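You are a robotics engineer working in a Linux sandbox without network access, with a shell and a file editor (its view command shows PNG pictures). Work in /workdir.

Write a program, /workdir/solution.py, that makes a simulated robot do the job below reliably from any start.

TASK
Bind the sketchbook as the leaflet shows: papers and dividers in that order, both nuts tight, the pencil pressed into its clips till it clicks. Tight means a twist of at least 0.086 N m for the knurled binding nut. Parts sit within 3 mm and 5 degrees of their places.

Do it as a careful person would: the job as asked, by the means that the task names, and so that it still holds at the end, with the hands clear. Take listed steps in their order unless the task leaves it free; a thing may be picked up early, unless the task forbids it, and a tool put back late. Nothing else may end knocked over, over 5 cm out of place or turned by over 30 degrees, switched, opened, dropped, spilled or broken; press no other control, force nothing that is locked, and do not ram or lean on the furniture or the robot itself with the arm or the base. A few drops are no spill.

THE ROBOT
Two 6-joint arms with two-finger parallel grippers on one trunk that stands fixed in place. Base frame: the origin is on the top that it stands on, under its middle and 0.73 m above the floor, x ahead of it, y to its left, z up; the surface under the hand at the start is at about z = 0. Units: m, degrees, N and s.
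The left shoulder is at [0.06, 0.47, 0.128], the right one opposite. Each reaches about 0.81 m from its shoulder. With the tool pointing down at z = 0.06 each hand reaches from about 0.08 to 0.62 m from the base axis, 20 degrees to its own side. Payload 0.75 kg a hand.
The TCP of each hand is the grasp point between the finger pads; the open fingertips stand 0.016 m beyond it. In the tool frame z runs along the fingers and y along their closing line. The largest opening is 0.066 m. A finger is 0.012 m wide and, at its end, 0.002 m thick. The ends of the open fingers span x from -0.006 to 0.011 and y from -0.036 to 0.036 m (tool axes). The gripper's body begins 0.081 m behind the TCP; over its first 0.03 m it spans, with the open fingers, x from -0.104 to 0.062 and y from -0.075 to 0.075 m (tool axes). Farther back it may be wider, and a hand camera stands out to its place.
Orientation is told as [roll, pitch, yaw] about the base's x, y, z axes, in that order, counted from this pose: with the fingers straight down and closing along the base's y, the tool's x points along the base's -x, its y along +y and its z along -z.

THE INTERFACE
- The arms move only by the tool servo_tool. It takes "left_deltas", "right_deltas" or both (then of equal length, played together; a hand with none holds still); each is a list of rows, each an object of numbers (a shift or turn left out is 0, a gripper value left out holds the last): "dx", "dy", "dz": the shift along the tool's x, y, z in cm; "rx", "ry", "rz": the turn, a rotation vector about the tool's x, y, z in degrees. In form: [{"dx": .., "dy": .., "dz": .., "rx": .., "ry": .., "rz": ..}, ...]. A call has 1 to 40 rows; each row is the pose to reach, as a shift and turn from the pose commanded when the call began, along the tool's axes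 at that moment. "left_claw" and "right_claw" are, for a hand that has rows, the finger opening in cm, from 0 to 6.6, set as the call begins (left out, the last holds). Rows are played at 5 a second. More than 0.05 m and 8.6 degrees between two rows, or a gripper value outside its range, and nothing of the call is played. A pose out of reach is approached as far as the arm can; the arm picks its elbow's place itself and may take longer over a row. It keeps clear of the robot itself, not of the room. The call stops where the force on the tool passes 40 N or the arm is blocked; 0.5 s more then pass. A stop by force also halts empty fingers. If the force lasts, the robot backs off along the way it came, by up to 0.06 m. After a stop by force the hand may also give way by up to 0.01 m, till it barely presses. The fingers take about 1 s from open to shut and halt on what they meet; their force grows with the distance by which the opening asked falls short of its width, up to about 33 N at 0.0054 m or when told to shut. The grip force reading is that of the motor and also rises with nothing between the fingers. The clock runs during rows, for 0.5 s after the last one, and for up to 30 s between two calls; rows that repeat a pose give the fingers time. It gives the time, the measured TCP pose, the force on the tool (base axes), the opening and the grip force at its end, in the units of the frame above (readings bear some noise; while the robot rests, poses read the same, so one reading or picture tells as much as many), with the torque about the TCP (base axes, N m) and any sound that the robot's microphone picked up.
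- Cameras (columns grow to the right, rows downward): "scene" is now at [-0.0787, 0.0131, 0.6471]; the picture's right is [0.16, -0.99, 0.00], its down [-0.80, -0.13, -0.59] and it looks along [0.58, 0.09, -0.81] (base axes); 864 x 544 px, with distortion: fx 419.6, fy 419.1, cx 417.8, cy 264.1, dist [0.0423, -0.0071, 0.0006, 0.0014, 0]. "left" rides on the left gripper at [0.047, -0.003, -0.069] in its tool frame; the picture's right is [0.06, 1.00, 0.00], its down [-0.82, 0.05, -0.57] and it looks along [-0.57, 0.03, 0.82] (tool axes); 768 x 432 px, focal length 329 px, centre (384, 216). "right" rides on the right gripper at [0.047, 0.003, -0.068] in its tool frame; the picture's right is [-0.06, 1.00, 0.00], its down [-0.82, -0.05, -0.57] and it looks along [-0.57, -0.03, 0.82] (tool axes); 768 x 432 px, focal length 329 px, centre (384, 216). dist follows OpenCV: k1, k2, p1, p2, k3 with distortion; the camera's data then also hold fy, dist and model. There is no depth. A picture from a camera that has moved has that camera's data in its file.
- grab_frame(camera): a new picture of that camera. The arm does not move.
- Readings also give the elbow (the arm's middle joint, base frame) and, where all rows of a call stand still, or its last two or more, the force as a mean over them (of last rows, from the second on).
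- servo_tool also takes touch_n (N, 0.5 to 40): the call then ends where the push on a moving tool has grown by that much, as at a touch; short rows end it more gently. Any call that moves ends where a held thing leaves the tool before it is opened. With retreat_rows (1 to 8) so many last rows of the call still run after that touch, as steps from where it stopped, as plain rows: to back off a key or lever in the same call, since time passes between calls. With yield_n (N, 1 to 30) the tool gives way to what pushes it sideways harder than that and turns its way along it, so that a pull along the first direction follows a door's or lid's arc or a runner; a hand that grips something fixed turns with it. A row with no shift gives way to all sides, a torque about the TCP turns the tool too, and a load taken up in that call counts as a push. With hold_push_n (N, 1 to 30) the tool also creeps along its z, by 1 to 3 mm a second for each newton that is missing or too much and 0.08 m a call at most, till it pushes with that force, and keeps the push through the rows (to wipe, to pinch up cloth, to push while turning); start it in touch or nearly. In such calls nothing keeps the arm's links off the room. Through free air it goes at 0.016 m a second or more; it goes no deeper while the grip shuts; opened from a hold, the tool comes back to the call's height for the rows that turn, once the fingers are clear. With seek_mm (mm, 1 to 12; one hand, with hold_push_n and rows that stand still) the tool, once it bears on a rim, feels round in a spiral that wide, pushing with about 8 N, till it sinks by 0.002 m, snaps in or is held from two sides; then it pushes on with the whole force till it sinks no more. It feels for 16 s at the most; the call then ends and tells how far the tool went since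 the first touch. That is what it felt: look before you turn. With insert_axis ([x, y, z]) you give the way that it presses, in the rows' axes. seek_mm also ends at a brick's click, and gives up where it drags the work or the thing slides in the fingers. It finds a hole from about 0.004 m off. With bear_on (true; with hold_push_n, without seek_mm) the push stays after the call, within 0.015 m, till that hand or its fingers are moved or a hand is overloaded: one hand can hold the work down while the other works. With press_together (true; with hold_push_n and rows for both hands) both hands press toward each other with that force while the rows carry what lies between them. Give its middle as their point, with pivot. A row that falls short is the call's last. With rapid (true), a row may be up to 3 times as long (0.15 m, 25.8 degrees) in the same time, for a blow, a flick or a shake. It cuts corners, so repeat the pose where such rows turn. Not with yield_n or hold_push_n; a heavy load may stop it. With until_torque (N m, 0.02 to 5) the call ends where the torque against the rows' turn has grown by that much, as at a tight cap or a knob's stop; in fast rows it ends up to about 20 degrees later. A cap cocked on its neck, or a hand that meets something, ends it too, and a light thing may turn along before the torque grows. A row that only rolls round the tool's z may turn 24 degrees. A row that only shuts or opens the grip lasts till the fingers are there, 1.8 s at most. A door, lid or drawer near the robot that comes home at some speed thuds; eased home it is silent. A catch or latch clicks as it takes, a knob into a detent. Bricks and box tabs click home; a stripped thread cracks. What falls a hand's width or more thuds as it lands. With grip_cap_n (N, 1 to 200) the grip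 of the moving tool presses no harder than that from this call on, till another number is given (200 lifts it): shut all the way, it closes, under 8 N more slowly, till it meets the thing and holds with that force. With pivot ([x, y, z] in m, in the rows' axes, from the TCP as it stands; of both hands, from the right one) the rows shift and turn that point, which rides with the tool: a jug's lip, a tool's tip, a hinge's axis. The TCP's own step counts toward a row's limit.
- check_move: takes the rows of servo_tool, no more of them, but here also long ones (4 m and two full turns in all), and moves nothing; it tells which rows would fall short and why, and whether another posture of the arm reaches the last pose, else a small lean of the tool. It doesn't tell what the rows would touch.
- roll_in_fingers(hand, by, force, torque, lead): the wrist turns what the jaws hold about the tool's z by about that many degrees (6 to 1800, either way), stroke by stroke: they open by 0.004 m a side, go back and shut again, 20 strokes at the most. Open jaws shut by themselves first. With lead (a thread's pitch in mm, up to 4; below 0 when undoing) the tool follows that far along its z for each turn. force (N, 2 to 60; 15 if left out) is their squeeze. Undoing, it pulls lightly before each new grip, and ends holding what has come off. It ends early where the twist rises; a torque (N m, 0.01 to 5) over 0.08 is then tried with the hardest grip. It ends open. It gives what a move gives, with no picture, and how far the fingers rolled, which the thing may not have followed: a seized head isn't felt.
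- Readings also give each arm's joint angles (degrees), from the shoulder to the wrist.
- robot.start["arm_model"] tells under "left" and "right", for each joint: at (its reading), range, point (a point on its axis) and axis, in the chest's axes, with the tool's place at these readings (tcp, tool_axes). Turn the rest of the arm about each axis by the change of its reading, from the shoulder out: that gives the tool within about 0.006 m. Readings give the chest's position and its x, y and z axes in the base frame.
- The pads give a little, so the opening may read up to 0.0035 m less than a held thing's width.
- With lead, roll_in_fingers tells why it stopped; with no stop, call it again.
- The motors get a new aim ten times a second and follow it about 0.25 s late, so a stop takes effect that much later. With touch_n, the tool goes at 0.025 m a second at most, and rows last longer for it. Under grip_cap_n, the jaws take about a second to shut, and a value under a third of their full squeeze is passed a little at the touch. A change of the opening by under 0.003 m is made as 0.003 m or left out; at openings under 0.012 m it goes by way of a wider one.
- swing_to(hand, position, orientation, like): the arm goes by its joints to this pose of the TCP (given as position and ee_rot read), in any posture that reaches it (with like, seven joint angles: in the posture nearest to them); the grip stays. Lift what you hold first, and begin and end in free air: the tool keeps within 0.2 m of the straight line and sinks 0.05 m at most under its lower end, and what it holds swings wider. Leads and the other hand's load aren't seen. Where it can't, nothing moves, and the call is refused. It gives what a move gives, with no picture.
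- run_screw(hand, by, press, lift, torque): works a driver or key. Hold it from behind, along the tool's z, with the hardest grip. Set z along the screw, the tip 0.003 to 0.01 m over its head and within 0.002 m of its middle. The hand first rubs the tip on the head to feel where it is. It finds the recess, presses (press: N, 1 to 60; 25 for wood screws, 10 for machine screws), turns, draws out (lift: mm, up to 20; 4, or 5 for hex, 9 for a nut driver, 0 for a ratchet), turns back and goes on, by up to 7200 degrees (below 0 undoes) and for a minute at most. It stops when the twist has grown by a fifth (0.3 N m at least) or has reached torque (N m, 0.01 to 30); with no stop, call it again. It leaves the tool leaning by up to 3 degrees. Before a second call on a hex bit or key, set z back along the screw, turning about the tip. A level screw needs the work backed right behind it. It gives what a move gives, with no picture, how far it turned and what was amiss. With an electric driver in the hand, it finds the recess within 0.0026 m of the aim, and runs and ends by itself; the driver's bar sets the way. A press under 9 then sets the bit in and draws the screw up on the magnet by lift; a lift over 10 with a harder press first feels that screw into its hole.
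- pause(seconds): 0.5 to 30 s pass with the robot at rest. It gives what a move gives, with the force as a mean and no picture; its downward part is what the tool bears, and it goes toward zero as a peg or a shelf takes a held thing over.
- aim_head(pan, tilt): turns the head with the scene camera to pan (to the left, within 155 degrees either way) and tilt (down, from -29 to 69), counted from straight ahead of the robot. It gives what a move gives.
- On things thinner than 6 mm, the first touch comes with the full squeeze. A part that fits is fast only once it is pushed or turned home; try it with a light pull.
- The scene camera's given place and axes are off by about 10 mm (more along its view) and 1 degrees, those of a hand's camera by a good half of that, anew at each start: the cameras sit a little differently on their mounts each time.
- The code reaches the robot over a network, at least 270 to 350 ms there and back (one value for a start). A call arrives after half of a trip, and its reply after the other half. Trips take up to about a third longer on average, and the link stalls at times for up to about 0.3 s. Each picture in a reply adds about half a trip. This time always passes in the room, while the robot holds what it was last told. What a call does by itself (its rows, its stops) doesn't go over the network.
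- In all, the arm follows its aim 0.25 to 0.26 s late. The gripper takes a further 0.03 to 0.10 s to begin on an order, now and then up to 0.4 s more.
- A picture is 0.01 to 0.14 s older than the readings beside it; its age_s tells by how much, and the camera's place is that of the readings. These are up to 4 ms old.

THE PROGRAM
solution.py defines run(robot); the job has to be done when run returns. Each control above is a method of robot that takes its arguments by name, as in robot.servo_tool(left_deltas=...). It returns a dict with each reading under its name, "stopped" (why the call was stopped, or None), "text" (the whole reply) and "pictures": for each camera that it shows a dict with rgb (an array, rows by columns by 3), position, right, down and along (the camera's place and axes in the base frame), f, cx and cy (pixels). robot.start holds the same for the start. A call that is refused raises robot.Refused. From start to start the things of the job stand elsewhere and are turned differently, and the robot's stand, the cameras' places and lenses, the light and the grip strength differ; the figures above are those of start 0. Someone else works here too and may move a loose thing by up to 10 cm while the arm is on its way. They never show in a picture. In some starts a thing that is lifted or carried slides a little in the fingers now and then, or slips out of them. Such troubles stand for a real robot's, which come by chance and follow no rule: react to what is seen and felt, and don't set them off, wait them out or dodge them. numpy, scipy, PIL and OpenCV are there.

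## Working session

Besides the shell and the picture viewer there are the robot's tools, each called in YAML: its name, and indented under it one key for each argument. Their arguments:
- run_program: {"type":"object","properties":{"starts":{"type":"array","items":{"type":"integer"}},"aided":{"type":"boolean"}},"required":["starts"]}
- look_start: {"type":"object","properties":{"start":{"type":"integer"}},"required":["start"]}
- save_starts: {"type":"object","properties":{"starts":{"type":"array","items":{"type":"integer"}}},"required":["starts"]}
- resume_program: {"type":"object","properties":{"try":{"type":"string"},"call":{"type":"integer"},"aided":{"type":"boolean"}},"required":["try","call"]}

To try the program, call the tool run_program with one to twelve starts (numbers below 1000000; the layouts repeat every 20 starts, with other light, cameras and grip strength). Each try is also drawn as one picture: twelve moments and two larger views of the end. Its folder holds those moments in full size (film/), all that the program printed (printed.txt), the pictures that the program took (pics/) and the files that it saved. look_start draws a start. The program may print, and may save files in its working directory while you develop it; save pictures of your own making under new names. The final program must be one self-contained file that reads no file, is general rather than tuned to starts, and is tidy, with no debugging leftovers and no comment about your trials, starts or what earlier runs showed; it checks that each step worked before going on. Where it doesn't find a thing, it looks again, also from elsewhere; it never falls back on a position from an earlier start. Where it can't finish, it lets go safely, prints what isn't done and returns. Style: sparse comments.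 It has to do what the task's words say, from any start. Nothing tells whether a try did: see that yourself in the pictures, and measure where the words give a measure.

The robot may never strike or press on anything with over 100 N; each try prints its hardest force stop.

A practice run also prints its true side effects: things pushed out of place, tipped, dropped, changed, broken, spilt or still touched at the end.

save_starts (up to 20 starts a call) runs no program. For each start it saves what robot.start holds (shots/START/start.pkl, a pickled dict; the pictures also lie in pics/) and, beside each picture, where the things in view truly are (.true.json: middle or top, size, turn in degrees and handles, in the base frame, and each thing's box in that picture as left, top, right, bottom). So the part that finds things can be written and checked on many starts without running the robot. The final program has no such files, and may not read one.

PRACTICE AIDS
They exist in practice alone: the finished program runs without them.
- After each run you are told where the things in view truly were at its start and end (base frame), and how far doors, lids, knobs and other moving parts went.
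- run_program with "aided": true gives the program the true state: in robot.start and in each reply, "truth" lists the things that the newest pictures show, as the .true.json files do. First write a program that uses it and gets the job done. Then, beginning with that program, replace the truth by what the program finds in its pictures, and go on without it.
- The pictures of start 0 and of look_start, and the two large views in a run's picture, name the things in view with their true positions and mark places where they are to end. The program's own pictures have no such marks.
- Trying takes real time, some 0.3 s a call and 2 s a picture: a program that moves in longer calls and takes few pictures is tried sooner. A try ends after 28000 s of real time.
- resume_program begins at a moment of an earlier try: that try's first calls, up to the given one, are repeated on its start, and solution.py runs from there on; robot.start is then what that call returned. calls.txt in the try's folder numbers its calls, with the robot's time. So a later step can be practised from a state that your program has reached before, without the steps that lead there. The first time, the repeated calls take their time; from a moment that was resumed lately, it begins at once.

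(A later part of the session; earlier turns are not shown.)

View /workdir/v/b.png

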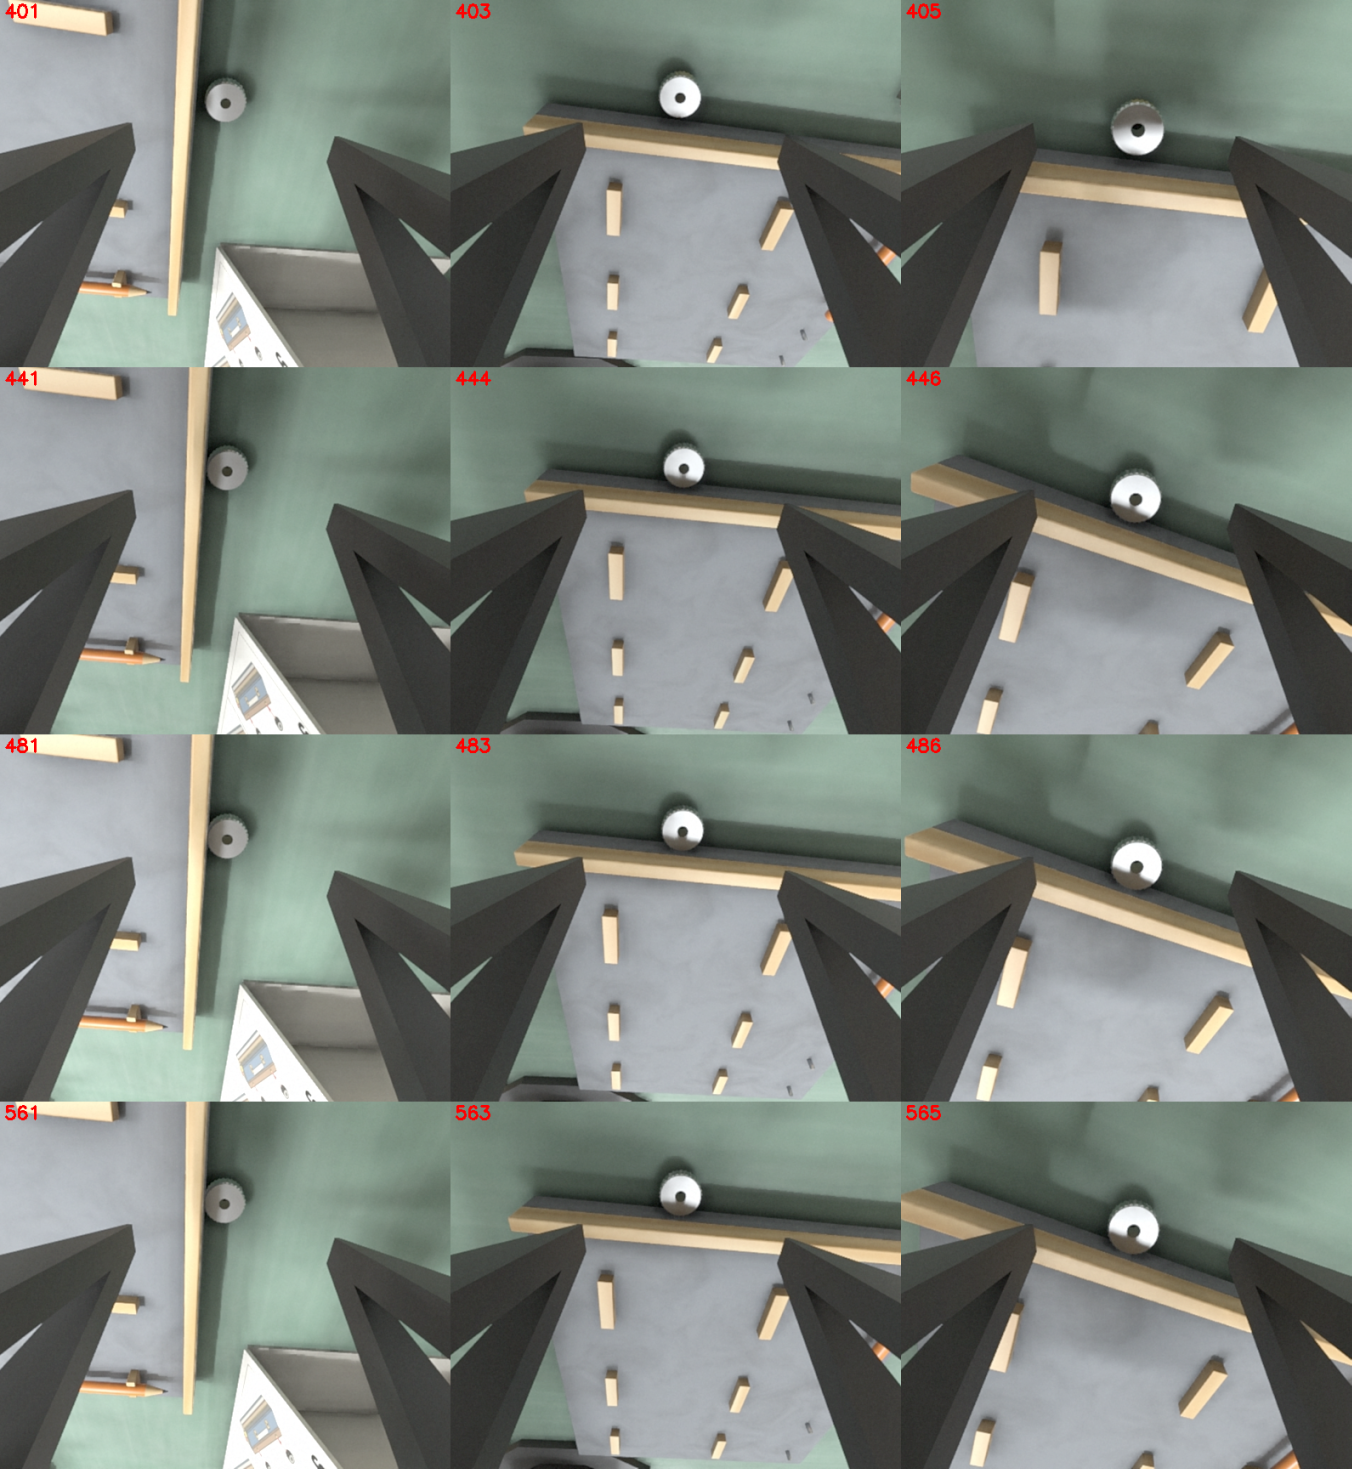

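```bash
cd /workdir && cmp solution.py dev/final_055.py && echo same && wc -l solution.py && cat src/g_nuts.py
```

```text
same
1892 solution.py


TURNING_PLACE = np.array([0.12, 0.2, 0])
TIPS = np.array([[10, 0, 17], [-4, 0, 16]]) * MM
NUT_OPENING, WIDE_OPENING = 33 * MM, 42 * MM
LABEL = box(66 * MM, 20 * MM, 35 * MM, 37 * MM) + EY * 3 * MM
# Where a hand looks for nuts: the side, y and a row of x.
LANES = [(0, 0.2, (0.11, 0.23, 0.35, 0.45)), (0, 0.03, (0.14, 0.25, 0.36)), (0, 0.37, (0.25, 0.36, 0.45)),
         (1, -0.2, (0.11, 0.23, 0.35, 0.45))]


class NutFitting:
    """Finds a nut, stands it upright if need be, and slides it over the plain end of a post."""

    def __init__(self, bench, post):
        self.bench, self.book, self.post = bench, bench.book, post
        self.arm, self.held, self.tried = None, None, False

    def __call__(self, again):
        if again:
            self.bench.square_book(self.bench.left)
            if self.tried and self.sits():
                return
        nut, views = self.search()
        for _ in range(6):
            yaw, lean = self.choose_grip(nut, views)
            sure = self.take(nut, yaw, lean) > 0.36 or self.in_turning_place(nut)
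            if sure and lean == 0 and tilt_of(nut) < 10 * DEG:
                self.slide_on()
                return check(self.sits(), 'the nut does not sit on its post')
            nut, views = self.inspect(self.turn(lean, wrap(self.tilt_in(nut, yaw))))
            check(nut is not None, 'the nut rolled away')
        raise Trouble('the nut does not stand upright')

    def look(self):
        """A picture without the posts and the label's letters, which look too much like nuts."""
        view = self.arm.look()
        sizes = [(11, 11, 36, 52) if self.tried and k == self.post else (24, 24, 36, 58) for k in (0, 1)]
        for part in [LABEL] + [post + box(*size) * MM for post, size in zip(POSTS, sizes)]:
            if np.all(apply(inv(view.pose) @ self.book.pose, part)[:, 2] > 0.02):
                view.hide(apply(self.book.pose, part))
        return view

    def allowed(self, view, point):
        """Whether a nut can lie here. Near the leaflet, which has nuts drawn on it, some table must show round it."""
        beyond = point[0] - self.bench.leaflet
        on_paper = surroundings(view, 'table', point) < 0.1 or surroundings(view, 'white', point) > 0.4
        return point[0] > 0.04 and abs(point[1]) < 0.55 and beyond < (-0.035 if on_paper else 0.06)

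    def search(self):
        bench, refuted = self.bench, []
        for side, y, xs in LANES:
            arm, sightings = bench.arms[side], []
            self.arm = arm
            for x in xs:
                bench.travel(arm, hand_down([x, y, 0.18], 0))
                view = self.look()
                sightings += [(score - 0.15 * self.book.covers(T[:3, 3], 15 * MM), T)
                              for score, T in find_nuts(view, self.allowed)]
                keep('scan', view)  #D
            log('sightings', *[fmt(s) + fmt(T[:3, 3] * 1e3) for s, T in sorted(sightings, key=lambda m: -m[0])[:8]])  #D
            fresh = 0
            for score, pose in sorted(sightings, key=lambda match: -match[0]):
                if score > 0.18 and fresh < 5 and all(norm((pose[:3, 3] - p)[:2]) > 15 * MM for p in refuted):
                    nut, views = self.inspect(pose[:3, 3])
                    if nut is not None:
                        return nut, views
                    fresh, refuted = fresh + 1, refuted + [pose[:3, 3]]
        raise Trouble('no nut is in sight')

    def inspect(self, near):
        """Looks closely from several sides; gives the pose of the nut near this point, or None, and the pictures."""
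        bench, arm, views, score, nut = self.bench, self.arm, [], 0, None
        floors = (0, BOARD) + (self.book.height - 4 * MM, self.book.height) * bool(self.book.covers(near, 10 * MM))
        for yaw in np.array([-90, 0, -180, 90]) * arm.sign * DEG:
            goal = hand_down([*near[:2], CRUISE], yaw)
            if bench.fits(arm, goal, max(bench.leaflet - 25 * MM, near[0])):
                bench.travel(arm, goal)
                views.append(self.look())
                score, nut = match_nut(views, near, 22 * MM if len(views) == 1 else 14 * MM, floors=floors)
                log('  inspect', score, nut[:3, 3] * 1e3, tilt_of(nut) / DEG, np.arctan2(nut[1, 2], nut[0, 2]) / DEG)  #D
                keep('inspect', views[-1], T=nut, shape='nut_edges')  #D
                near = nut[:3, 3]
                score *= self.allowed(views[-1], near)
                if score < 0.15 or (len(views) > 1 and not 0.22 < score < 0.45):
                    break
        on_post = np.linalg.norm((apply(self.book.pose, POSTS) - near)[:, :2], axis=1).min() < 5 * MM
        if on_post or score < 0.33 + 0.12 * self.book.covers(near, 5 * MM):
            return None, views
        return nut if 10 * DEG < tilt_of(nut) < 170 * DEG else right_way_up(views, nut), views

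    @staticmethod
    def tilt_in(nut, yaw):
        """The nut's tilt, signed as the lean of a hand at this yaw."""
        axis = rot(-EZ * yaw) @ nut[:3, 2]
        return np.arctan2(axis[0] + 1e-6, axis[2])

    @staticmethod
    def grip_pose(nut, yaw, lean):
        tool = backed(hand_down(nut[:3, 3], yaw, lean), TIP - 6 * MM)
        short = lowest(nut, NUT_EDGES[:, :3]) + 0.5 * MM - lowest(tool, TIPS)
        return backed(tool, np.clip(short / np.cos(lean), 0, 2.5 * MM))

    def choose_grip(self, nut, views):
        """The yaw and lean at which the fingers have room and that leave the least to turn."""
        bench, arm, tilt = self.bench, self.arm, tilt_of(nut)
        across = 10 * DEG < tilt < 170 * DEG
        yaws = np.arctan2(nut[1, 2], nut[0, 2]) + np.array([0, np.pi]) if across else np.arange(-180, 180, 15) * DEG
        grips = [(yaw, lean * DEG) for yaw in yaws for lean in (0, -6, 6, -12, 12, -25, 25)]
        if tilt > 170 * DEG and self.in_turning_place(nut):
            grips.append((self.turning_yaw(35 * DEG), 35 * DEG))
        fingers = np.array([[x + 2 * MM + x * up * 45, side * (NUT_OPENING / 2 + y + 0.3 * up * (y > 0)), TIP - up]
                            for x in (-7 * MM, 0, 7 * MM) for y in (-2 * MM, 5 * MM) for side in (1, -1)
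                            for up in np.arange(0, 30, 4) * MM])

        def cost(grip):
            tool = self.grip_pose(nut, *grip)
            leaflet = max(bench.leaflet - 5 * MM, nut[0, 3] + 10 * MM)
            if not all(bench.fits(arm, backed(tool, d), leaflet) for d in (0, 0.03)):
                return np.inf
            left_over = abs(self.tilt_in(nut, grip[0]) - grip[1])
            if tilt > 170 * DEG:
                left_over = -DEG * 90 if grip[1] > 30 * DEG else abs(grip[1])
            return 10 * blocked(views, apply(tool, fingers)).mean() + 2 * left_over + 0.05 * abs(arm.solve(tool)[5])
        costs = [cost(grip) for grip in grips]
        log('  grip', np.array(grips[np.argmin(costs)]) / DEG, min(costs), blocked(views, apply(self.grip_pose(nut, *grips[np.argmin(costs)]), fingers)).mean())  #D
        check(min(costs) < np.inf, 'the nut is out of reach')
        return grips[np.argmin(costs)]

    def take(self, nut, yaw, lean):
        """Picks the nut up; gives how well it matched this pose from close by."""
        arm = self.arm
        self.bench.travel(arm, backed(self.grip_pose(nut, yaw, lean), 0.028))
        view = arm.look()
        shifts = np.mgrid[-20:21, -20:21, 0:1].T[0] * 0.4 * MM
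        scores = nut_scores(view, nut, shifts)
        guess = shifted(nut, shifts[np.unravel_index(np.argmax(scores), scores.shape)])
        found = fit(view, nut_edges, guess, spread(2, 0.5, 0.3, 5), (4, 2.5, 2))
        log('  take', scores.max(), found.share, gap(nut, found.pose) * U6)  #D
        keep('take', view, T=found.pose, shape='nut_edges')  #D
        check(scores.max() > 0.2, 'the nut is not where it was')
        nut = shifted(nut, (found.pose[:3, 3] - nut[:3, 3]) * [1, 1, 0])
        goal = self.grip_pose(nut, yaw, lean)
        arm.grip(NUT_OPENING)
        arm.move(backed(goal, 12 * MM), pace=0.01)
        arm.land(goal, tolerance=0.5 * MM, short=0.5 * MM, above=3 * MM if lean else 6 * MM)
        log('  at', arm.miss(goal) * U6)  #D
        self.held = inv(arm.tool) @ nut
        self.held[1, 3] = 0
        arm.seize(2 * NUT_RADIUS, 200, 'nut')
        arm.move(backed(arm.tool, 0.035), pace=0.012)
        return scores.max()

    def turning_place(self):
        return TURNING_PLACE * [1, self.arm.sign, 1]

    def in_turning_place(self, nut):
        return norm((nut[:3, 3] - self.turning_place())[:2]) < 25 * MM

    def turning_yaw(self, lean):
        """The yaw at which a hand with this lean has its body over the bare strip of table in front of the robot."""
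        yaws = self.arm.sign * np.array([65, 45, 25]) * DEG + np.pi * (lean > 0)
        place = self.turning_place() + EZ * TIP
        return next((yaw for yaw in yaws if self.bench.fits(self.arm, hand_down(place, yaw, lean), np.inf)), yaws[-1])

    def turn(self, lean, tilt):
        """Sets the nut down with the hand leaning the other way, so that it ends nearer to upright; gives the place."""
        arm, place = self.arm, self.turning_place()
        after = np.clip(lean - tilt, -40 * DEG, 35 * DEG)
        if abs(wrap(tilt + after - lean)) > 110 * DEG:
            after = lean
        tool = hand_down([0, 0, 0], self.turning_yaw(after), after)
        low = min(lowest(tool @ self.held, NUT_EDGES[:, :3]), lowest(tool, TIPS))
        goal = shifted(tool, place - (tool @ self.held)[:3, 3] * [1, 1, 0] + EZ * (0.5 * MM - low))
        self.bench.travel(arm, shifted(goal, EZ * 0.02))
        arm.land(goal, tolerance=3 * MM)
        log('  turned', lean / DEG, after / DEG, tilt / DEG, arm.miss(goal) * U6)  #D
        keep('turn', arm.look(), T=arm.tool @ self.held, shape='nut_edges')  #D
        arm.release(NUT_OPENING - 4 * MM)
        keep('turn', arm.look())  #D
        arm.grip(OPEN)
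        arm.move(backed(arm.tool, 0.04), pace=0.012)
        return place + EZ * NUT_FOOT

    def see_held(self):
        arm, view = self.arm, self.arm.look()
        guesses = [arm.tool @ nudged(self.held, np.r_[0, 0, 0, EY * lean * DEG]) for lean in (0, -20, 20)]
        found = fit_nut(view, guesses, spread(2, 0.7, 8, 0.01))
        log('  nut held', found.share, (inv(arm.tool) @ found.pose)[:3, 3] * 1e3, tilt_of(found.pose) / DEG, relief(view, found.pose))  #D
        keep('nut held', view, T=found.pose, shape='lambda e: NUT_FACE')  #D
        check(abs(arm.opening - 2 * NUT_RADIUS) < 3 * MM and found.share > 0.4, 'the nut is not in the fingers')
        check(relief(view, found.pose) < 0.09, 'the nut is upside down')
        view.hide(apply(found.pose, NUT_EDGES[:, :3]))
        self.held = inv(arm.tool) @ found.pose
        return view

    def over(self, z, aside=0.0):
        """The tool's pose that has the nut upright, with its foot this far over the top of the post."""
        book, arm = self.book, self.arm
        hand = hand_down([0, 0, 0], yaw_of(book.pose) + np.pi * (arm.sign < 0))
        axis = (hand @ self.held)[:3, 2]
        if axis[2] < np.cos(6 * DEG):
            hand = frame([0, 0, 0], rot(np.cross(axis, EZ))) @ hand
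        foot = apply(book.pose, POSTS[self.post] + [aside * arm.sign, 0, POST_TOP + z])
        return shifted(hand, foot - apply(hand @ self.held, -EZ * NUT_FOOT))

    def miss(self):
        return apply(inv(self.book.pose) @ self.arm.tool @ self.held, -EZ * NUT_FOOT) - POSTS[self.post] - EZ * POST_TOP

    def slide_on(self):
        """Sets the nut on the post, trying round about if it doesn't sink. Once it has sunk it can't be lifted off."""
        arm, book, source = self.arm, self.book, self.arm.source
        self.bench.travel(arm, self.over(10 * MM, 10 * MM), 0.09)
        for offset in np.array([0 * EX, 0 * EX, -EX, EY, -EY, EX]) * 1.3 * MM:
            arm.move(self.over(8 * MM, (14 if self.tried else 10) * MM), pace=0.01)
            self.bench.see_posts(self.see_held(), [self.post])
            book.pose = book.pose @ frame(offset)
            foot = apply(self.held, -EZ * NUT_FOOT)
            arm.move(self.over(6 * MM), pace=0.01)
            arm.line_up(self.over(0), foot, 0.4 * MM, (2.5 * MM, 8 * MM), 6)
            arm.source, self.tried = None, True
            arm.sink(apply(self.over(-5.5 * MM), foot)[2], foot)
            log('  sunk', self.miss() * 1e3)  #D
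            if self.miss()[2] > -4.5 * MM:
                arm.wiggle()
                log('  wiggled', self.miss() * 1e3)  #D
            if self.miss()[2] < -2.8 * MM:
                break
            arm.move(shifted(arm.tool, EZ * 12 * MM), pace=0.01)
            book.pose = level(book.pose, 0)
        else:
            arm.source = source
            raise Trouble('the nut does not go onto its post')
        arm.release(NUT_OPENING)
        arm.move(raised(arm.tool, 0.1), pace=0.015)
        arm.grip(OPEN)
        book.pose = level(book.pose, 0)

    def sits(self):
        """Looks whether the nut is on its post; if so the book notes it."""
        arm, book = self.arm, self.book
        at = apply(book.pose, POSTS[self.post] + EZ * (POST_TOP + 3 * MM))
        self.bench.travel(arm, hand_down(at + EZ * 0.037, yaw_of(book.pose) + np.pi * (arm.sign < 0)))
        nut = see_nut_on(arm, at, 2)
        sits = nut is not None and norm(nut - at) < 7.5 * MM
        if sits:
            book.nuts[self.post] = at[2]
        return sits


def see_nut_on(arm, near, doubt):
    """The middle of an upright nut near this point, whose height is known to within doubt millimetres, or None."""
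    view = arm.look()
    shifts = np.mgrid[-20:21, -20:21, 0:1].T[0] * 0.45 * MM
    scores = nut_scores(view, frame(near), shifts)
    best = near + shifts[np.unravel_index(np.argmax(scores), scores.shape)]
    guesses = [frame(p + EZ * z * doubt * MM) for p in (best, near) for z in (0, -1, 1)]
    found = fit_nut(view, guesses, spread(3, doubt, 0.5, 0.01))
    log('  nut on', scores.max(), found.share, found.pose[:3, 3] * 1e3)  #D
    keep('nut on', view, T=found.pose, shape='lambda e: NUT_FACE')  #D
    return found.pose[:3, 3] if scores.max() > 0.5 and found.share > 0.62 else None


PITCH = 0.8 * MM
TIGHT = 0.086
# A nut that is set on its post spins freely for more turns than these.
FREE_TURNS = 5.7


class Screwing:
    """Spins a nut down in long strokes, and tightens it while the other hand keeps the book from turning along."""

    def __init__(self, bench, post):
        self.bench, self.book, self.post = bench, bench.book, post
        self.arm, self.holder = bench.arms[post], bench.arms[1 - post]
        self.free, self.sweep = FREE_TURNS * 2 * np.pi, 108 * DEG

    def grip_pose(self, nut, clear, ahead):
        """The fingertips clear the strip by so much, and the nut lies so far ahead of the wrist's axis."""
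        return frame([*nut[:2], self.book.height + clear + TIP], self.arm.tool[:3, :3]) @ frame(-EX * ahead)

    def straddle(self, roll, clear, ahead=0.0):
        """Comes down round the nut with the last joint at this angle."""
        arm, book = self.arm, self.book
        near = apply(book.pose, POSTS[self.post] + EZ * book.nuts[self.post])
        q = arm.solve(hand_down([*near[:2], 0.095], yaw_of(book.pose) + np.pi * (arm.sign < 0)))
        check(q is not None, 'the nut is out of reach')
        above = arm.fk(np.r_[q[:5], roll] + arm.errors[:6])
        if norm(arm.miss(above)[:2]) > 0.08:
            arm.move(shifted(above, EY * arm.sign * 0.08))
        arm.move(above)
        arm.swing(arm.q)
        arm.grip(WIDE_OPENING)
        nut = see_nut_on(arm, near, 0.7)
        check(nut is not None, 'the nut is not on its post')
        arm.land(self.grip_pose(nut, clear, ahead), tolerance=MM)

    def centre(self, clear, ahead=0.0):
        """Looks at the nut between the open fingers and brings the hand back to it; gives its height."""
        arm = self.arm
        nut = see_nut_on(arm, np.r_[arm.tool[:2, 3], self.book.nuts[self.post]], 1)
        check(nut is not None, 'the nut is not between the fingers')
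        goal = self.grip_pose(nut, clear, ahead)
        log('    off', arm.miss(goal)[:3] * 1e3)  #D
        if norm(arm.miss(goal)[:3]) > 1.6 * MM:
            arm.move(goal, pace=0.005)
        return nut[2]

    def turn(self, angle, pace, push=0):
        arm = self.arm
        twist = arm.roll(angle, 0, pace, push)
        log('    spun', twist, (arm.aim - arm.q)[5] * 10, arm.opening * 1e3, arm.reply[arm.side + '_grasp_force'], arm.tool[:3, 3] * 1e3, truth('knurl', 'back'))  #D
        check(abs(arm.opening - 2 * NUT_RADIUS) < 3 * MM, 'the fingers lost the nut')
        return twist

    def run_down(self, again):
        """Bears lightly on the nut, so that the hand follows the thread and the book stays on the table."""
        arm, clear = self.arm, 5.5 * MM
        end = arm.clockwise * (arm.limits[5, 1] - 4 * DEG)
        self.bench.square_book(arm)
        self.bench.park(self.holder)
        self.straddle(arm.q[5], clear)
        while self.free > DEG:
            sweep = min(self.free, 2 * abs(end))
            arm.roll(end - arm.clockwise * sweep, WIDE_OPENING)
            self.centre(clear)
            self.free -= sweep
            self.book.nuts[self.post] -= PITCH * sweep / (2 * np.pi)
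            self.turn(end, 23 * DEG, 11)
            arm.press(0)
        arm.grip(WIDE_OPENING)
        arm.move(raised(arm.tool, 0.1), pace=0.015)
        arm.roll(0, OPEN)

    def hold_book(self):
        """Comes round the far end of the book, leaning away from the other hand."""
        holder = self.holder
        self.bench.square_book(holder, 7 * DEG)
        end = turned(self.book.pose, holder.sign > 0)
        goal = backed(end @ hand_down([70 * MM, 0, 22 * MM], 0, 30 * DEG), TIP)
        holder.move(raised(holder.tool, 0.1), shifted(goal, EZ * 0.07))
        holder.move(shifted(goal, EZ * 0.03), goal, pace=0.012)
        log('  holder', holder.miss(goal) * U6)  #D
        check(norm(holder.miss(goal)[:3]) < 8 * MM, 'the fingers did not pass round the book')

    def tighten(self, again):
        """Turns on till three strokes have taken the twist that counts as tight, beyond what the wrist takes idly."""
        arm, holder, clear, ahead = self.arm, self.holder, 2.5 * MM, 2 * MM
        away_from_holder, seated, idle, twists = arm.limits[5, 1] - 62 * DEG, self.book.height + NUT_FOOT, [], []
        self.hold_book()
        self.straddle(away_from_holder, clear, ahead)
        while len(twists) < 3:
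            check(len(idle) < 12, 'the nut does not come tight')
            start, end = away_from_holder + arm.clockwise * np.array([-0.5, 0.5]) * self.sweep
            idle.append(arm.roll(start, WIDE_OPENING, 15 * DEG))
            if len(idle) == 1:
                holder.grip(0, 20)
                check(abs(holder.opening - WIDTH) < 4 * MM, 'the fingers missed the book')
            down = self.centre(clear, ahead) < seated + 2 * MM
            # Late in a stroke the fingers push the nut sideways, which adds to the reading.
            twist = self.turn(start + arm.clockwise * 19 * DEG, 10 * DEG) - np.mean(idle)
            self.turn(end, 10 * DEG)
            self.sweep = 58 * DEG
            log('    net', twist, idle[-1], down)  #D
            if twist > TIGHT and down:
                twists.append(twist)
        print(f'the {arm.side} nut took a twist of {max(twists):.2f} N m')
        arm.grip(WIDE_OPENING)
        holder.grip(OPEN)
        arm.move(raised(arm.tool, 0.1), pace=0.015)
        holder.move(backed(holder.tool, 0.06), pace=0.02)
```

```bash
cd /workdir && cat src/d_arm.py
```

```text
JOINTS = [0, 1, 3, 4, 5, 6]
OPEN = 66 * MM
TIP = 16.5 * MM
ARM_STIFFNESS = np.array([200, 205, 360])
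# One finger in the tool frame, with y counted from its pad: both corners of its tip and a point up each edge.
FINGER = np.array([[8.6, 0.4, 17.4], [-1.2, -0.1, 16.0], [15.6, 18.1, -20.0], [-18.3, 4.7, -30.0]]) * MM


def fingers(opening):
    return [(FINGER + [0, opening / 2, 0]) * [1, side, 1] for side in (1, -1)]


def finger_edges(opening):
    rows = []
    for side, (a, b, c, d) in zip((1, -1), fingers(opening)):
        rows += [line(a, b, EZ, 1.5 * MM), line(a, c, EY * side, 1.5 * MM), line(b, d, -EY * side, 2 * MM)]
    return np.vstack(rows)


class Arm:
    """One arm with its camera. It learns the errors of its joints and makes up for their friction."""

    def __init__(self, robot, side, both):
        self.robot, self.side, self.sign, self.both = robot, side, 1 if side == 'left' else -1, both
        model, chest = robot.start['arm_model'][side], np.array(robot.start['chest position'])
        self.zero = np.radians(model['at'])[JOINTS]
        self.limits = np.radians(model['range'])[JOINTS]
        self.points = np.array(model['point'])[JOINTS] + chest
        self.axes = unit(np.array(model['axis'])[JOINTS])
        self.home = frame(model['tcp'] + chest, Rotation.from_matrix(np.transpose(model['tool_axes'])).as_matrix())
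        self.mount = inv(self.home) @ given_pose(robot.start['pictures'][side])
        self.mount[:3, 3] = np.array([46.8, -2.9 * self.sign, -69]) * MM
        # Six joint offsets, the camera's shift and turn on its mount, and x, y and yaw of a landmark.
        self.errors = np.zeros(15)
        self.doubt = np.diag(np.r_[np.array([1, 0.6, 1, 2.5, 2.5, 2.5]) * DEG, [5 * MM] * 3, [0.6 * DEG] * 3, 0, 0, 0] ** 2)
        self.trim = np.zeros((2, 6))
        self.aim, self.adrift = None, True
        self.source, self.heard = None, ''
        self.base = np.eye(4)
        self.take(robot.start)

    def chain(self, q):
        T, axes, points = self.base, [], []
        for axis, point, angle in zip(self.axes, self.points, q - self.zero):
            axes.append(T[:3, :3] @ axis)
            points.append(apply(T, point))
            R = rot(axis * angle)
            T = T @ frame(point - R @ point, R)
        return T @ self.home, np.array(axes), np.array(points)

    def fk(self, q):
        return self.chain(q)[0]

    def ik(self, goal, q):
        for _ in range(40):
            T, axes, points = self.chain(q)
            J = np.vstack([np.cross(axes, T[:3, 3] - points).T, axes.T])
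            change = np.linalg.solve(J.T @ J + 1e-6 * np.eye(6), J.T @ gap(T, goal))
            q = q + change * min(1, 0.3 / max(np.abs(change).max(), 1e-9))
            if np.abs(change).max() < 1e-5:
                break
        return q

    @property
    def clockwise(self):
        return np.sign(self.axes[5] @ self.home[:3, 2])

    @property
    def tool(self):
        return self.fk(self.q + self.errors[:6])

    def camera(self, q):
        return self.fk(q + self.errors[:6]) @ self.mount @ frame(self.errors[6:9], rot(self.errors[9:12]))

    def solve(self, goal):
        """The joint readings at which the tool is truly at goal, or None."""
        q = self.q + self.errors[:6]
        here, there = (np.arctan2(*(T[:3, 3] - self.points[0])[1::-1]) for T in (self.tool, goal))
        q[0] += wrap(there - here) * self.axes[0, 2]
        q[5] += yaw_of(inv(self.fk(q)) @ goal) * self.clockwise
        q = self.ik(goal, q)
        missed = norm(gap(self.fk(q), goal))
        q = q - self.errors[:6]
        q[5] = wrap(q[5])
        inside = np.all((q > self.limits[:, 0] + 2 * DEG) & (q < self.limits[:, 1] - 2 * DEG))
        return q if inside and missed < 1e-3 else None

    def take(self, reply):
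        self.reply = reply
        R = Rotation.from_euler('xyz', reply[self.side + '_ee_rot'], degrees=True).as_matrix() @ DOWN
        pose = self.base @ frame(reply[self.side + '_position'], R)
        self.q = self.ik(pose, np.radians(reply[self.side + '_joint angles'])[JOINTS])
        self.opening = reply[self.side + '_opening']
        self.heard += str(reply.get('heard', ''))
        if reply.get('heard'): log('HEARD', reply['heard'])  #D

    def slack(self, q):
        """How far each joint's aim must lead it to move it down or up."""
        points = self.chain(q)[2]
        out = norm((points[4] - points[0])[:2])
        return np.array([[-0.15, -0.1 - 4.9 * out, -0.7, -0.15, -0.2, -0.2],
                         [0.15, 0.3 - 1.1 * out, 0.0, 0.15, 0.2, 0.2]]) * DEG + self.trim

    def swing(self, q):
        """Goes by the joints, after which the commanded pose is known exactly."""
        check(q is not None, f'the {self.side} arm has no posture for its goal')
        aim = q + self.slack(q)[0] * [0, 1, 1, 0, 0, 0]
        T = inv(self.base) @ self.fk(aim)
        angles = Rotation.from_matrix(T[:3, :3] @ DOWN).as_euler('xyz', degrees=True)
        self.take(self.robot.swing_to(hand=self.side, position=T[:3, 3].tolist(), orientation=angles.tolist(),
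                                      like=np.degrees(np.insert(aim, 2, 0)).tolist()))
        self.aim, self.adrift = aim, False

    def send(self, steps, **options):
        rows = [dict(zip(('dx', 'dy', 'dz', 'rx', 'ry', 'rz'), np.r_[D[:3, 3] * 100, rotvec(D[:3, :3]) / DEG].tolist()))
                for D in steps]
        self.take(self.robot.servo_tool(**{self.side + '_deltas': rows}, **options))

    def play(self, aims, **options):
        path = [self.aim]
        for aim in aims:
            d, turn = gap(self.fk(path[-1]), self.fk(aim)), aim - path[-1]
            n = max(norm(d[:3]) / (45 * MM), norm(d[3:]) / (8 * DEG)) if turn[:5].any() else abs(turn[5]) / (23.5 * DEG)
            path += list(np.linspace(path[-1], aim, int(n) + 2)[1:])
        for i in range(1, len(path), 40):
            base = inv(self.fk(self.aim))
            self.send([base @ self.fk(aim) for aim in path[i:i + 40]], **options)
            self.aim = path[i:i + 40][-1]
            if self.reply['stopped']:
                for arm in self.both:
                    arm.take(self.reply)
                    arm.aim, arm.adrift = arm.q, True
                log('STOP', self.reply['stopped'])  #D
                raise Trouble(f'the {self.side} arm was stopped: {self.reply["stopped"]}')

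    def move(self, *goals, pace=0.035, **options):
        """Goes through these poses in straight lines."""
        q, lead, aims = self.q, self.aim - self.q, []
        for goal in goals:
            end = self.solve(goal)
            if end is None:
                raise Trouble(f'the {self.side} arm cannot reach {np.round(goal[:3, 3], 2)}')
            start, origin = q, self.fk(q + self.errors[:6])[:3, 3]
            n = 1 + int(1.4 * max(norm(goal[:3, 3] - origin) / pace, np.abs(end - start).max() / (8 * DEG)))
            for s in np.sin(np.arange(1, n + 1) / n * np.pi / 2) ** 2:
                seed = start + s * (end - start) + self.errors[:6]
                pose = frame(origin + s * (goal[:3, 3] - origin), self.fk(seed)[:3, :3])
                last, q = q, self.ik(pose, seed) - self.errors[:6]
                lead = np.clip(lead + 25 * (q - last), *self.slack(q))
                aims.append(q + lead)
        self.play(aims + aims[-1:] * 3, **options)
        edges, late = self.slack(q), q - self.q
        for side in (0, 1):
            sliding = (lead == edges[side]) & (np.abs(q - start) > DEG) & (np.abs(late) < 0.6 * DEG)
            self.trim[side] += 0.3 * late * sliding

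    def steps(self, goal, point):
        """Joint changes that take a point of the tool to its place in goal, and how the first three move it.

        The wrist moves in jerks, so it is left alone where it is nearly right.
        """
        q = self.q + self.errors[:6]
        T, axes, points = self.chain(q)
        change = self.ik(goal, q) - q
        change[3:] *= np.abs(change[3:]) > np.array([0.6, 0.7, 0.25]) * DEG
        J = np.cross(axes, apply(T, point) - points).T
        change[:3] = np.linalg.solve(J[:, :3], apply(goal, point) - apply(T, point) - J[:, 3:] @ change[3:])
        return change, J[:, :3]

    def nudge(self, change, rows=2):
        """Pushes the joints that are to move past their friction, and leaves the others where it holds them best."""
        lead, (low, high) = self.aim - self.q, self.slack(self.q)
        push = np.where(change > 0, np.clip(lead, high - 0.05 * DEG, high + 0.3 * DEG),
                        np.clip(lead, low - 0.3 * DEG, low + 0.05 * DEG))
        lead = np.where(change == 0, (low + high) / 2, push)
        self.play([self.q + lead + change * min(1, (k + 1) / max(1, rows - 2)) for k in range(rows)])

    def line_up(self, goal, point=np.zeros(3), tolerance=0.4 * MM, hover=(3.5 * MM, 10 * MM), tries=14):
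        """Holds a point above its place in goal, so that lowering the shoulder alone takes it there."""
        for _ in range(tries):
            change, J = self.steps(goal, point)
            above = -change[1] * J[2, 1]
            change[:3] *= np.abs(change[:3]) * np.linalg.norm(J[:2], axis=0) > tolerance
            change[1] = 0 if hover[0] < above < hover[1] else (np.mean(hover) - above) / J[2, 1]
            if not change.any():
                return True
            self.nudge(change)
        return False

    def sink(self, z, point=np.zeros(3)):
        """Lowers a point of the tool to this height by the shoulder alone."""
        rate = self.steps(self.tool, point)[1][2, 1]
        self.nudge(np.eye(6)[1] * (z - apply(self.tool, point)[2]) / rate, 7)

    def land(self, goal, point=np.zeros(3), tolerance=0.8 * MM, short=MM, above=6 * MM):
        """Comes straight down to goal from just above it."""
        self.move(shifted(goal, EZ * above), pace=0.01)
        self.line_up(goal, point, tolerance, (above / 2, above + 4 * MM), 8)
        z = apply(goal, point)[2]
        for _ in range(3):
            if apply(self.tool, point)[2] > z + short:
                self.sink(z, point)

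    def bearing(self, push):
        """The aim at which the joints stay and the tool presses down with this force."""
        T, axes, points = self.chain(self.q)
        torques = np.cross(axes, T[:3, 3] - points) @ (-EZ * push)
        return self.q + self.slack(self.q).mean(0) + np.r_[torques[:3] / ARM_STIFFNESS, 0, 0, 0]

    def press(self, push):
        self.play(list(np.linspace(self.aim, self.bearing(push), 5)[1:]))

    def wiggle(self):
        """Rocks the wrist round, so that the rim of a hole that sticks on the cone of a post slides down it."""
        round_trip = [np.r_[0, 0, 0, np.cos(t), np.sin(t), 0] * 1.3 * DEG for t in np.arange(9) * np.pi / 4]
        self.play([self.aim + change for change in round_trip] + [self.aim])

    def roll(self, angle, opening, pace=23 * DEG, push=0):
        """Sets the fingers, then turns the last joint alone to this angle; gives the torque that it is left with."""
        start = self.bearing(push)
        turning = np.linspace(start, np.r_[start[:5], angle], 2 + int(abs(angle - start[5]) / pace))
        self.play([self.aim, *turning], **{self.side + '_claw': opening * 100}, grip_cap_n=200)
        return abs(self.tool[:3, 2] @ self.reply[self.side + '_torque'])

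    def miss(self, goal, point=np.zeros(3)):
        T = self.tool
        return np.r_[apply(goal, point) - apply(T, point), gap(T, goal)[3:]]

    def grip(self, opening, force=200):
        self.play([self.bearing(0)] * 5, **{self.side + '_claw': opening * 100}, grip_cap_n=force)

    def seize(self, width, force, what):
        """Shuts the fingers on a thing of this width and notes where it can be put back."""
        source = self.tool
        self.grip(0, force)
        log('  seized', what, self.opening * 1e3, self.reply[self.side + '_grasp_force'])  #D
        check(-3.5 * MM < self.opening - width < 2 * MM, f'the fingers missed the {what}')
        self.source = source

    def release(self, opening):
        self.source = None
        self.grip(min(OPEN, opening))

    def resync(self):
        if self.adrift:
            self.swing(self.q)

    def look(self):
        pic = self.robot.grab_frame(camera=self.side)['pictures'][self.side]
        view = View(pic, self.camera(self.q))
        for finger in fingers(self.opening):
            a, b, c, d = view.pixel(apply(self.tool, finger))
            view.hide(np.array([a, b, a + 8 * (c - a), b + 8 * (d - b)]), flat=True)
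        return view

    def update(self, H, miss, noise, gate=np.inf):
        S = H @ self.doubt @ H.T + noise
        if miss @ np.linalg.solve(S, miss) > gate:
            return False
        gain = self.doubt @ H.T @ np.linalg.inv(S)
        self.errors = self.errors + gain @ miss
        self.doubt = self.doubt - gain @ S @ gain.T
        return True

    def find_fingers(self):
        """Learns where the camera sits on the hand from the outline of the open fingers."""
        pic = self.robot.grab_frame(camera=self.side)['pictures'][self.side]
        view, rows = View(pic, self.mount), finger_edges(OPEN)
        light = cv2.GaussianBlur(view.tone[..., 2], (0, 0), 1.7)
        uv = view.pixel(rows[:, :3])
        normal = unit(view.pixel(rows[:, :3] + 1e-4 * rows[:, 3:6]) - uv)[:, ::-1] * [1, -1]
        normal *= np.sign((normal * (view.pixel(rows[:, :3] + 1e-4 * rows[:, 6:]) - uv)).sum(1))[:, None]
        shifts = np.mgrid[-16:17, -16:17, -20:21:4].reshape(3, -1).T * MM @ self.mount[:3, :3].T
        uv = view.pixel(rows[:, :3] + shifts[:, None])
        contrast = np.clip(sample(light, uv + 4 * normal) - sample(light, uv - 4 * normal), -0.5, 0.5)
        best = shifts[np.argmax(contrast @ (1 + 2 * rows[:, 8]))]
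        rows[:, 2] -= TIP
        found = fit(view, lambda eye: rows, frame(best + EZ * TIP), spread(6, 6, 1, 1), (6, 3, 2.5))
        H = np.hstack([np.zeros((6, 6)), camera_effect(view.pose, found.pose), np.zeros((6, 3))])
        noise = np.linalg.inv(found.info + np.eye(6)) + np.diag(spread(0.3, 0.3, 2, 2) ** 2)
        return found.share > 0.6 and self.update(H, gap(found.pose, frame(EZ * TIP)), noise)

    def learn(self, view, found, height, same):
        """Learns from a thing that lies level at a known height; same if it is the one last seen, unmoved."""
        self.doubt[:6, :6] += np.eye(6) * (0.05 * DEG) ** 2
        if not same:
            self.errors[12:] = [*found.pose[:2, 3], yaw_of(found.pose)]
            self.doubt[12:], self.doubt[:, 12:] = 0, 0
            self.doubt[12:, 12:] = np.diag([0.03, 0.03, 0.2]) ** 2
        _, axes, points = self.chain(self.q + self.errors[:6])
        joints = np.vstack([np.cross(axes, found.pose[:3, 3] - points).T, axes.T])
        H = np.hstack([joints, camera_effect(view.pose, found.pose), -np.eye(6)[:, [0, 1, 5]]])
        noise = np.linalg.inv(found.info + np.eye(6)) + np.diag(spread(0.3, 0.5, 0.3, 0.15) ** 2)
        if not self.update(H, gap(found.pose, flat([*self.errors[12:14], height], self.errors[14])), noise, 40):
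            return same and self.learn(view, found, height, False)
        found.pose = self.camera(self.q) @ inv(view.pose) @ found.pose
        view.pose = self.camera(self.q)
        return True


def camera_effect(camera, thing):
    """How a shift and a turn of the camera move the pose at which it sees a thing."""
    R = camera[:3, :3]
    return np.block([[R, np.cross(R.T, thing[:3, 3] - camera[:3, 3]).T], [np.zeros((3, 3)), R]])
```

```bash
cd /workdir && python -m py_compile solution.py && echo compiles; echo "--- leftovers:"; grep -nE "#D|\btruth\b|\blog\(|\bkeep\(|\bopen\(|pickle|imwrite|imread|np\.(load|save)|TODO|debug|start ?[0-9]" solution.py; echo "--- imports:"; grep -nE "^(import|from) " solution.py; echo "--- comments:"; grep -nE "^\s*#|  # " solution.py; echo "--- main:"; cat src/z_main.py | grep -v '#D'
```

```text
compiles
--- leftovers:
104:# Colours are log(R/G), log(B/G) and log brightness, with the table top as the reference.
137:        log = np.log(cv2.GaussianBlur(self.rgb, (0, 0), 1.0) + 6)
194:            log = np.log(cv2.GaussianBlur(self.rgb, (0, 0), 0.8) + 12)
--- imports:
2:from contextlib import suppress
4:import cv2
5:import numpy as np
6:from scipy.ndimage import gaussian_filter1d
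7:from scipy.spatial.transform import Rotation
--- comments:
104:# Colours are log(R/G), log(B/G) and log brightness, with the table top as the reference.
516:# The nut's frame is in the middle of its knurled head, with z up and the collar below.
634:# The pencil's frame is in its middle, with x toward the tip.
680:# One finger in the tool frame, with y counted from its pad: both corners of its tip and a point up each edge.
708:        # Six joint offsets, the camera's shift and turn on its mount, and x, y and yaw of a landmark.
980:# Where both arms reach all of the book: the lowest and highest x and y of its middle.
984:# The front of the gripper's body and of its camera, in the tool frame.
1102:            # Sheen can hide the colour of the top leaf's end; the posts then tell where the book lies along its length.
1384:# Where a hand looks for nuts: the side, y and a row of x.
1626:# A nut that is set on its post spins freely for more turns than these.
1717:            # Late in a stroke the fingers push the nut sideways, which adds to the reading.
1865:            # Each nut squeezes the stack and so slackens the other.
--- main:


def steps(bench):
    leaves = [Leaf('white block', 'white', 8 * MM, 20), Leaf('red divider', 'red', 2 * MM, 8, tab=True),
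              Leaf('brown block', 'brown', 8 * MM, 20), Leaf('yellow divider', 'yellow', 2 * MM, 8, tab=True),
              Leaf('black block', 'black', 8 * MM, 20), Leaf('front cover', 'blue', 4 * MM, 20),
              Leaf('spine strip', 'walnut', 4 * MM, 20, 16 * MM)]
    nuts = [(side, NutFitting(bench, post), Screwing(bench, post)) for post, side in enumerate(('left', 'right'))]
    return ([('laying out the back cover', lambda again: bench.set_up())]
            + [(f'stacking the {leaf.name}', Stacking(bench, leaf)) for leaf in leaves]
            + [(f'fitting the {side} nut', fitting) for side, fitting, _ in nuts]
            + [(f'running the {side} nut down', screwing.run_down) for side, _, screwing in nuts]
            + [(f'tightening the {side} nut', screwing.tighten) for side, _, screwing in nuts]
            # Each nut squeezes the stack and so slackens the other.
            + [(f'retightening the {side} nut', screwing.tighten) for side, _, screwing in nuts]
            + [('clipping the pencil in', Clipping(bench))])


def work(bench, todo):
    """Does the steps in order, each in up to five attempts; gives those that are left undone."""
    for k, (name, step) in enumerate(todo):
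        for attempt in range(5):
            try:
                step(attempt > 0)
                break
            except (Trouble, bench.robot.Refused, np.linalg.LinAlgError, cv2.error) as trouble:
                print(f'{name}: {trouble}')
                bench.let_go()
        else:
            return todo[k:]
    return []


def run(robot):
    bench = Bench(robot)
    bench.wake()
    undone = work(bench, steps(bench))
    for arm in bench.arms:
        with suppress(Trouble, robot.Refused):
            bench.park(arm)
    print('not done: ' + ', '.join(name for name, _ in undone) if undone else 'the sketchbook is bound')
```

```bash
cd /workdir && for d in runs/055_*; do echo "=== $d"; cut -c1-170 $d/printed.txt; done; echo; ls runs/055_start118; echo; for d in runs/055_*; do n=$(grep -ciE "thud|crack" $d/calls.txt); echo "$d thuds/cracks: $n"; done
```

```text
=== runs/055_start109
the left nut took a twist of 0.17 N m
the right nut took a twist of 0.19 N m
the left nut took a twist of 0.24 N m
the right nut took a twist of 0.32 N m
the sketchbook is bound
=== runs/055_start110
stacking the white block: the white block is not where it was
stacking the black block: the black block does not lie flat on the stack
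running the right nut down: the nut is not between the fingers
the left nut took a twist of 0.20 N m
the right nut took a twist of 0.17 N m
the left nut took a twist of 0.22 N m
the right nut took a twist of 0.24 N m
the sketchbook is bound
=== runs/055_start111
the left nut took a twist of 0.25 N m
the right nut took a twist of 0.25 N m
the left nut took a twist of 0.31 N m
the right nut took a twist of 0.29 N m
the sketchbook is bound
=== runs/055_start112
the left nut took a twist of 0.32 N m
the right nut took a twist of 0.30 N m
the left nut took a twist of 0.18 N m
the right nut took a twist of 0.27 N m
the sketchbook is bound
=== runs/055_start113
the left nut took a twist of 0.32 N m
the right nut took a twist of 0.18 N m
the left nut took a twist of 0.38 N m
the right nut took a twist of 0.28 N m
the sketchbook is bound
=== runs/055_start114
fitting the right nut: the fingers missed the nut
the left nut took a twist of 0.28 N m
the right nut took a twist of 0.23 N m
the left nut took a twist of 0.26 N m
the right nut took a twist of 0.28 N m
the sketchbook is bound
=== runs/055_start115
stacking the yellow divider: the right arm was stopped: stopped in row 11 (right hand): the held thing left the tool; the commanded pose is now the measured one
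the left nut took a twist of 0.26 N m
the right nut took a twist of 0.22 N m
the left nut took a twist of 0.22 N m
the right nut took a twist of 0.23 N m
the sketchbook is bound
=== runs/055_start116
the left nut took a twist of 0.23 N m
tightening the right nut: the nut is not between the fingers
the right nut took a twist of 0.22 N m
the left nut took a twist of 0.28 N m
the right nut took a twist of 0.31 N m
clipping the pencil in: the pencil is not where it was
the sketchbook is bound
=== runs/055_start117
stacking the brown block: the left arm was stopped: stopped in row 6 (left hand): the held thing left the tool; the commanded pose is now the measured one
stacking the brown block: the left arm was stopped: stopped in row 6 (left hand): the held thing left the tool; the commanded pose is now the measured one
the left nut took a twist of 0.28 N m
the right nut took a twist of 0.16 N m
the left nut took a twist of 0.26 N m
retightening the right nut: the nut is not between the fingers
the right nut took a twist of 0.23 N m
the sketchbook is bound
=== runs/055_start118
laying out the back cover: the left arm was stopped: stopped in row 37 (left hand): the held thing left the tool; the commanded pose is now the measured one
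fitting the right nut: the fingers missed the nut
fitting the right nut: the fingers missed the nut
fitting the right nut: the fingers missed the nut
fitting the right nut: the fingers missed the nut
fitting the right nut: the fingers missed the nut
not done: fitting the right nut, running the left nut down, running the right nut down, tightening the left nut, tightening the right nut, retightening the left nut, reti
=== runs/055_start119
the left nut took a twist of 0.28 N m
the right nut took a twist of 0.25 N m
the left nut took a twist of 0.21 N m
the right nut took a twist of 0.30 N m
the sketchbook is bound
=== runs/055_start83
the left nut took a twist of 0.26 N m
the right nut took a twist of 0.24 N m
the left nut took a twist of 0.34 N m
the right nut took a twist of 0.30 N m
the sketchbook is bound

calls.txt
film
film.png
pics
printed.txt
solution.py

runs/055_start109 thuds/cracks: 0
runs/055_start110 thuds/cracks: 0
runs/055_start111 thuds/cracks: 0
runs/055_start112 thuds/cracks: 0
runs/055_start113 thuds/cracks: 0
runs/055_start114 thuds/cracks: 0
runs/055_start115 thuds/cracks: 0
runs/055_start116 thuds/cracks: 0
runs/055_start117 thuds/cracks: 0
runs/055_start118 thuds/cracks: 0
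runs/055_start119 thuds/cracks: 0
runs/055_start83 thuds/cracks: 0
```

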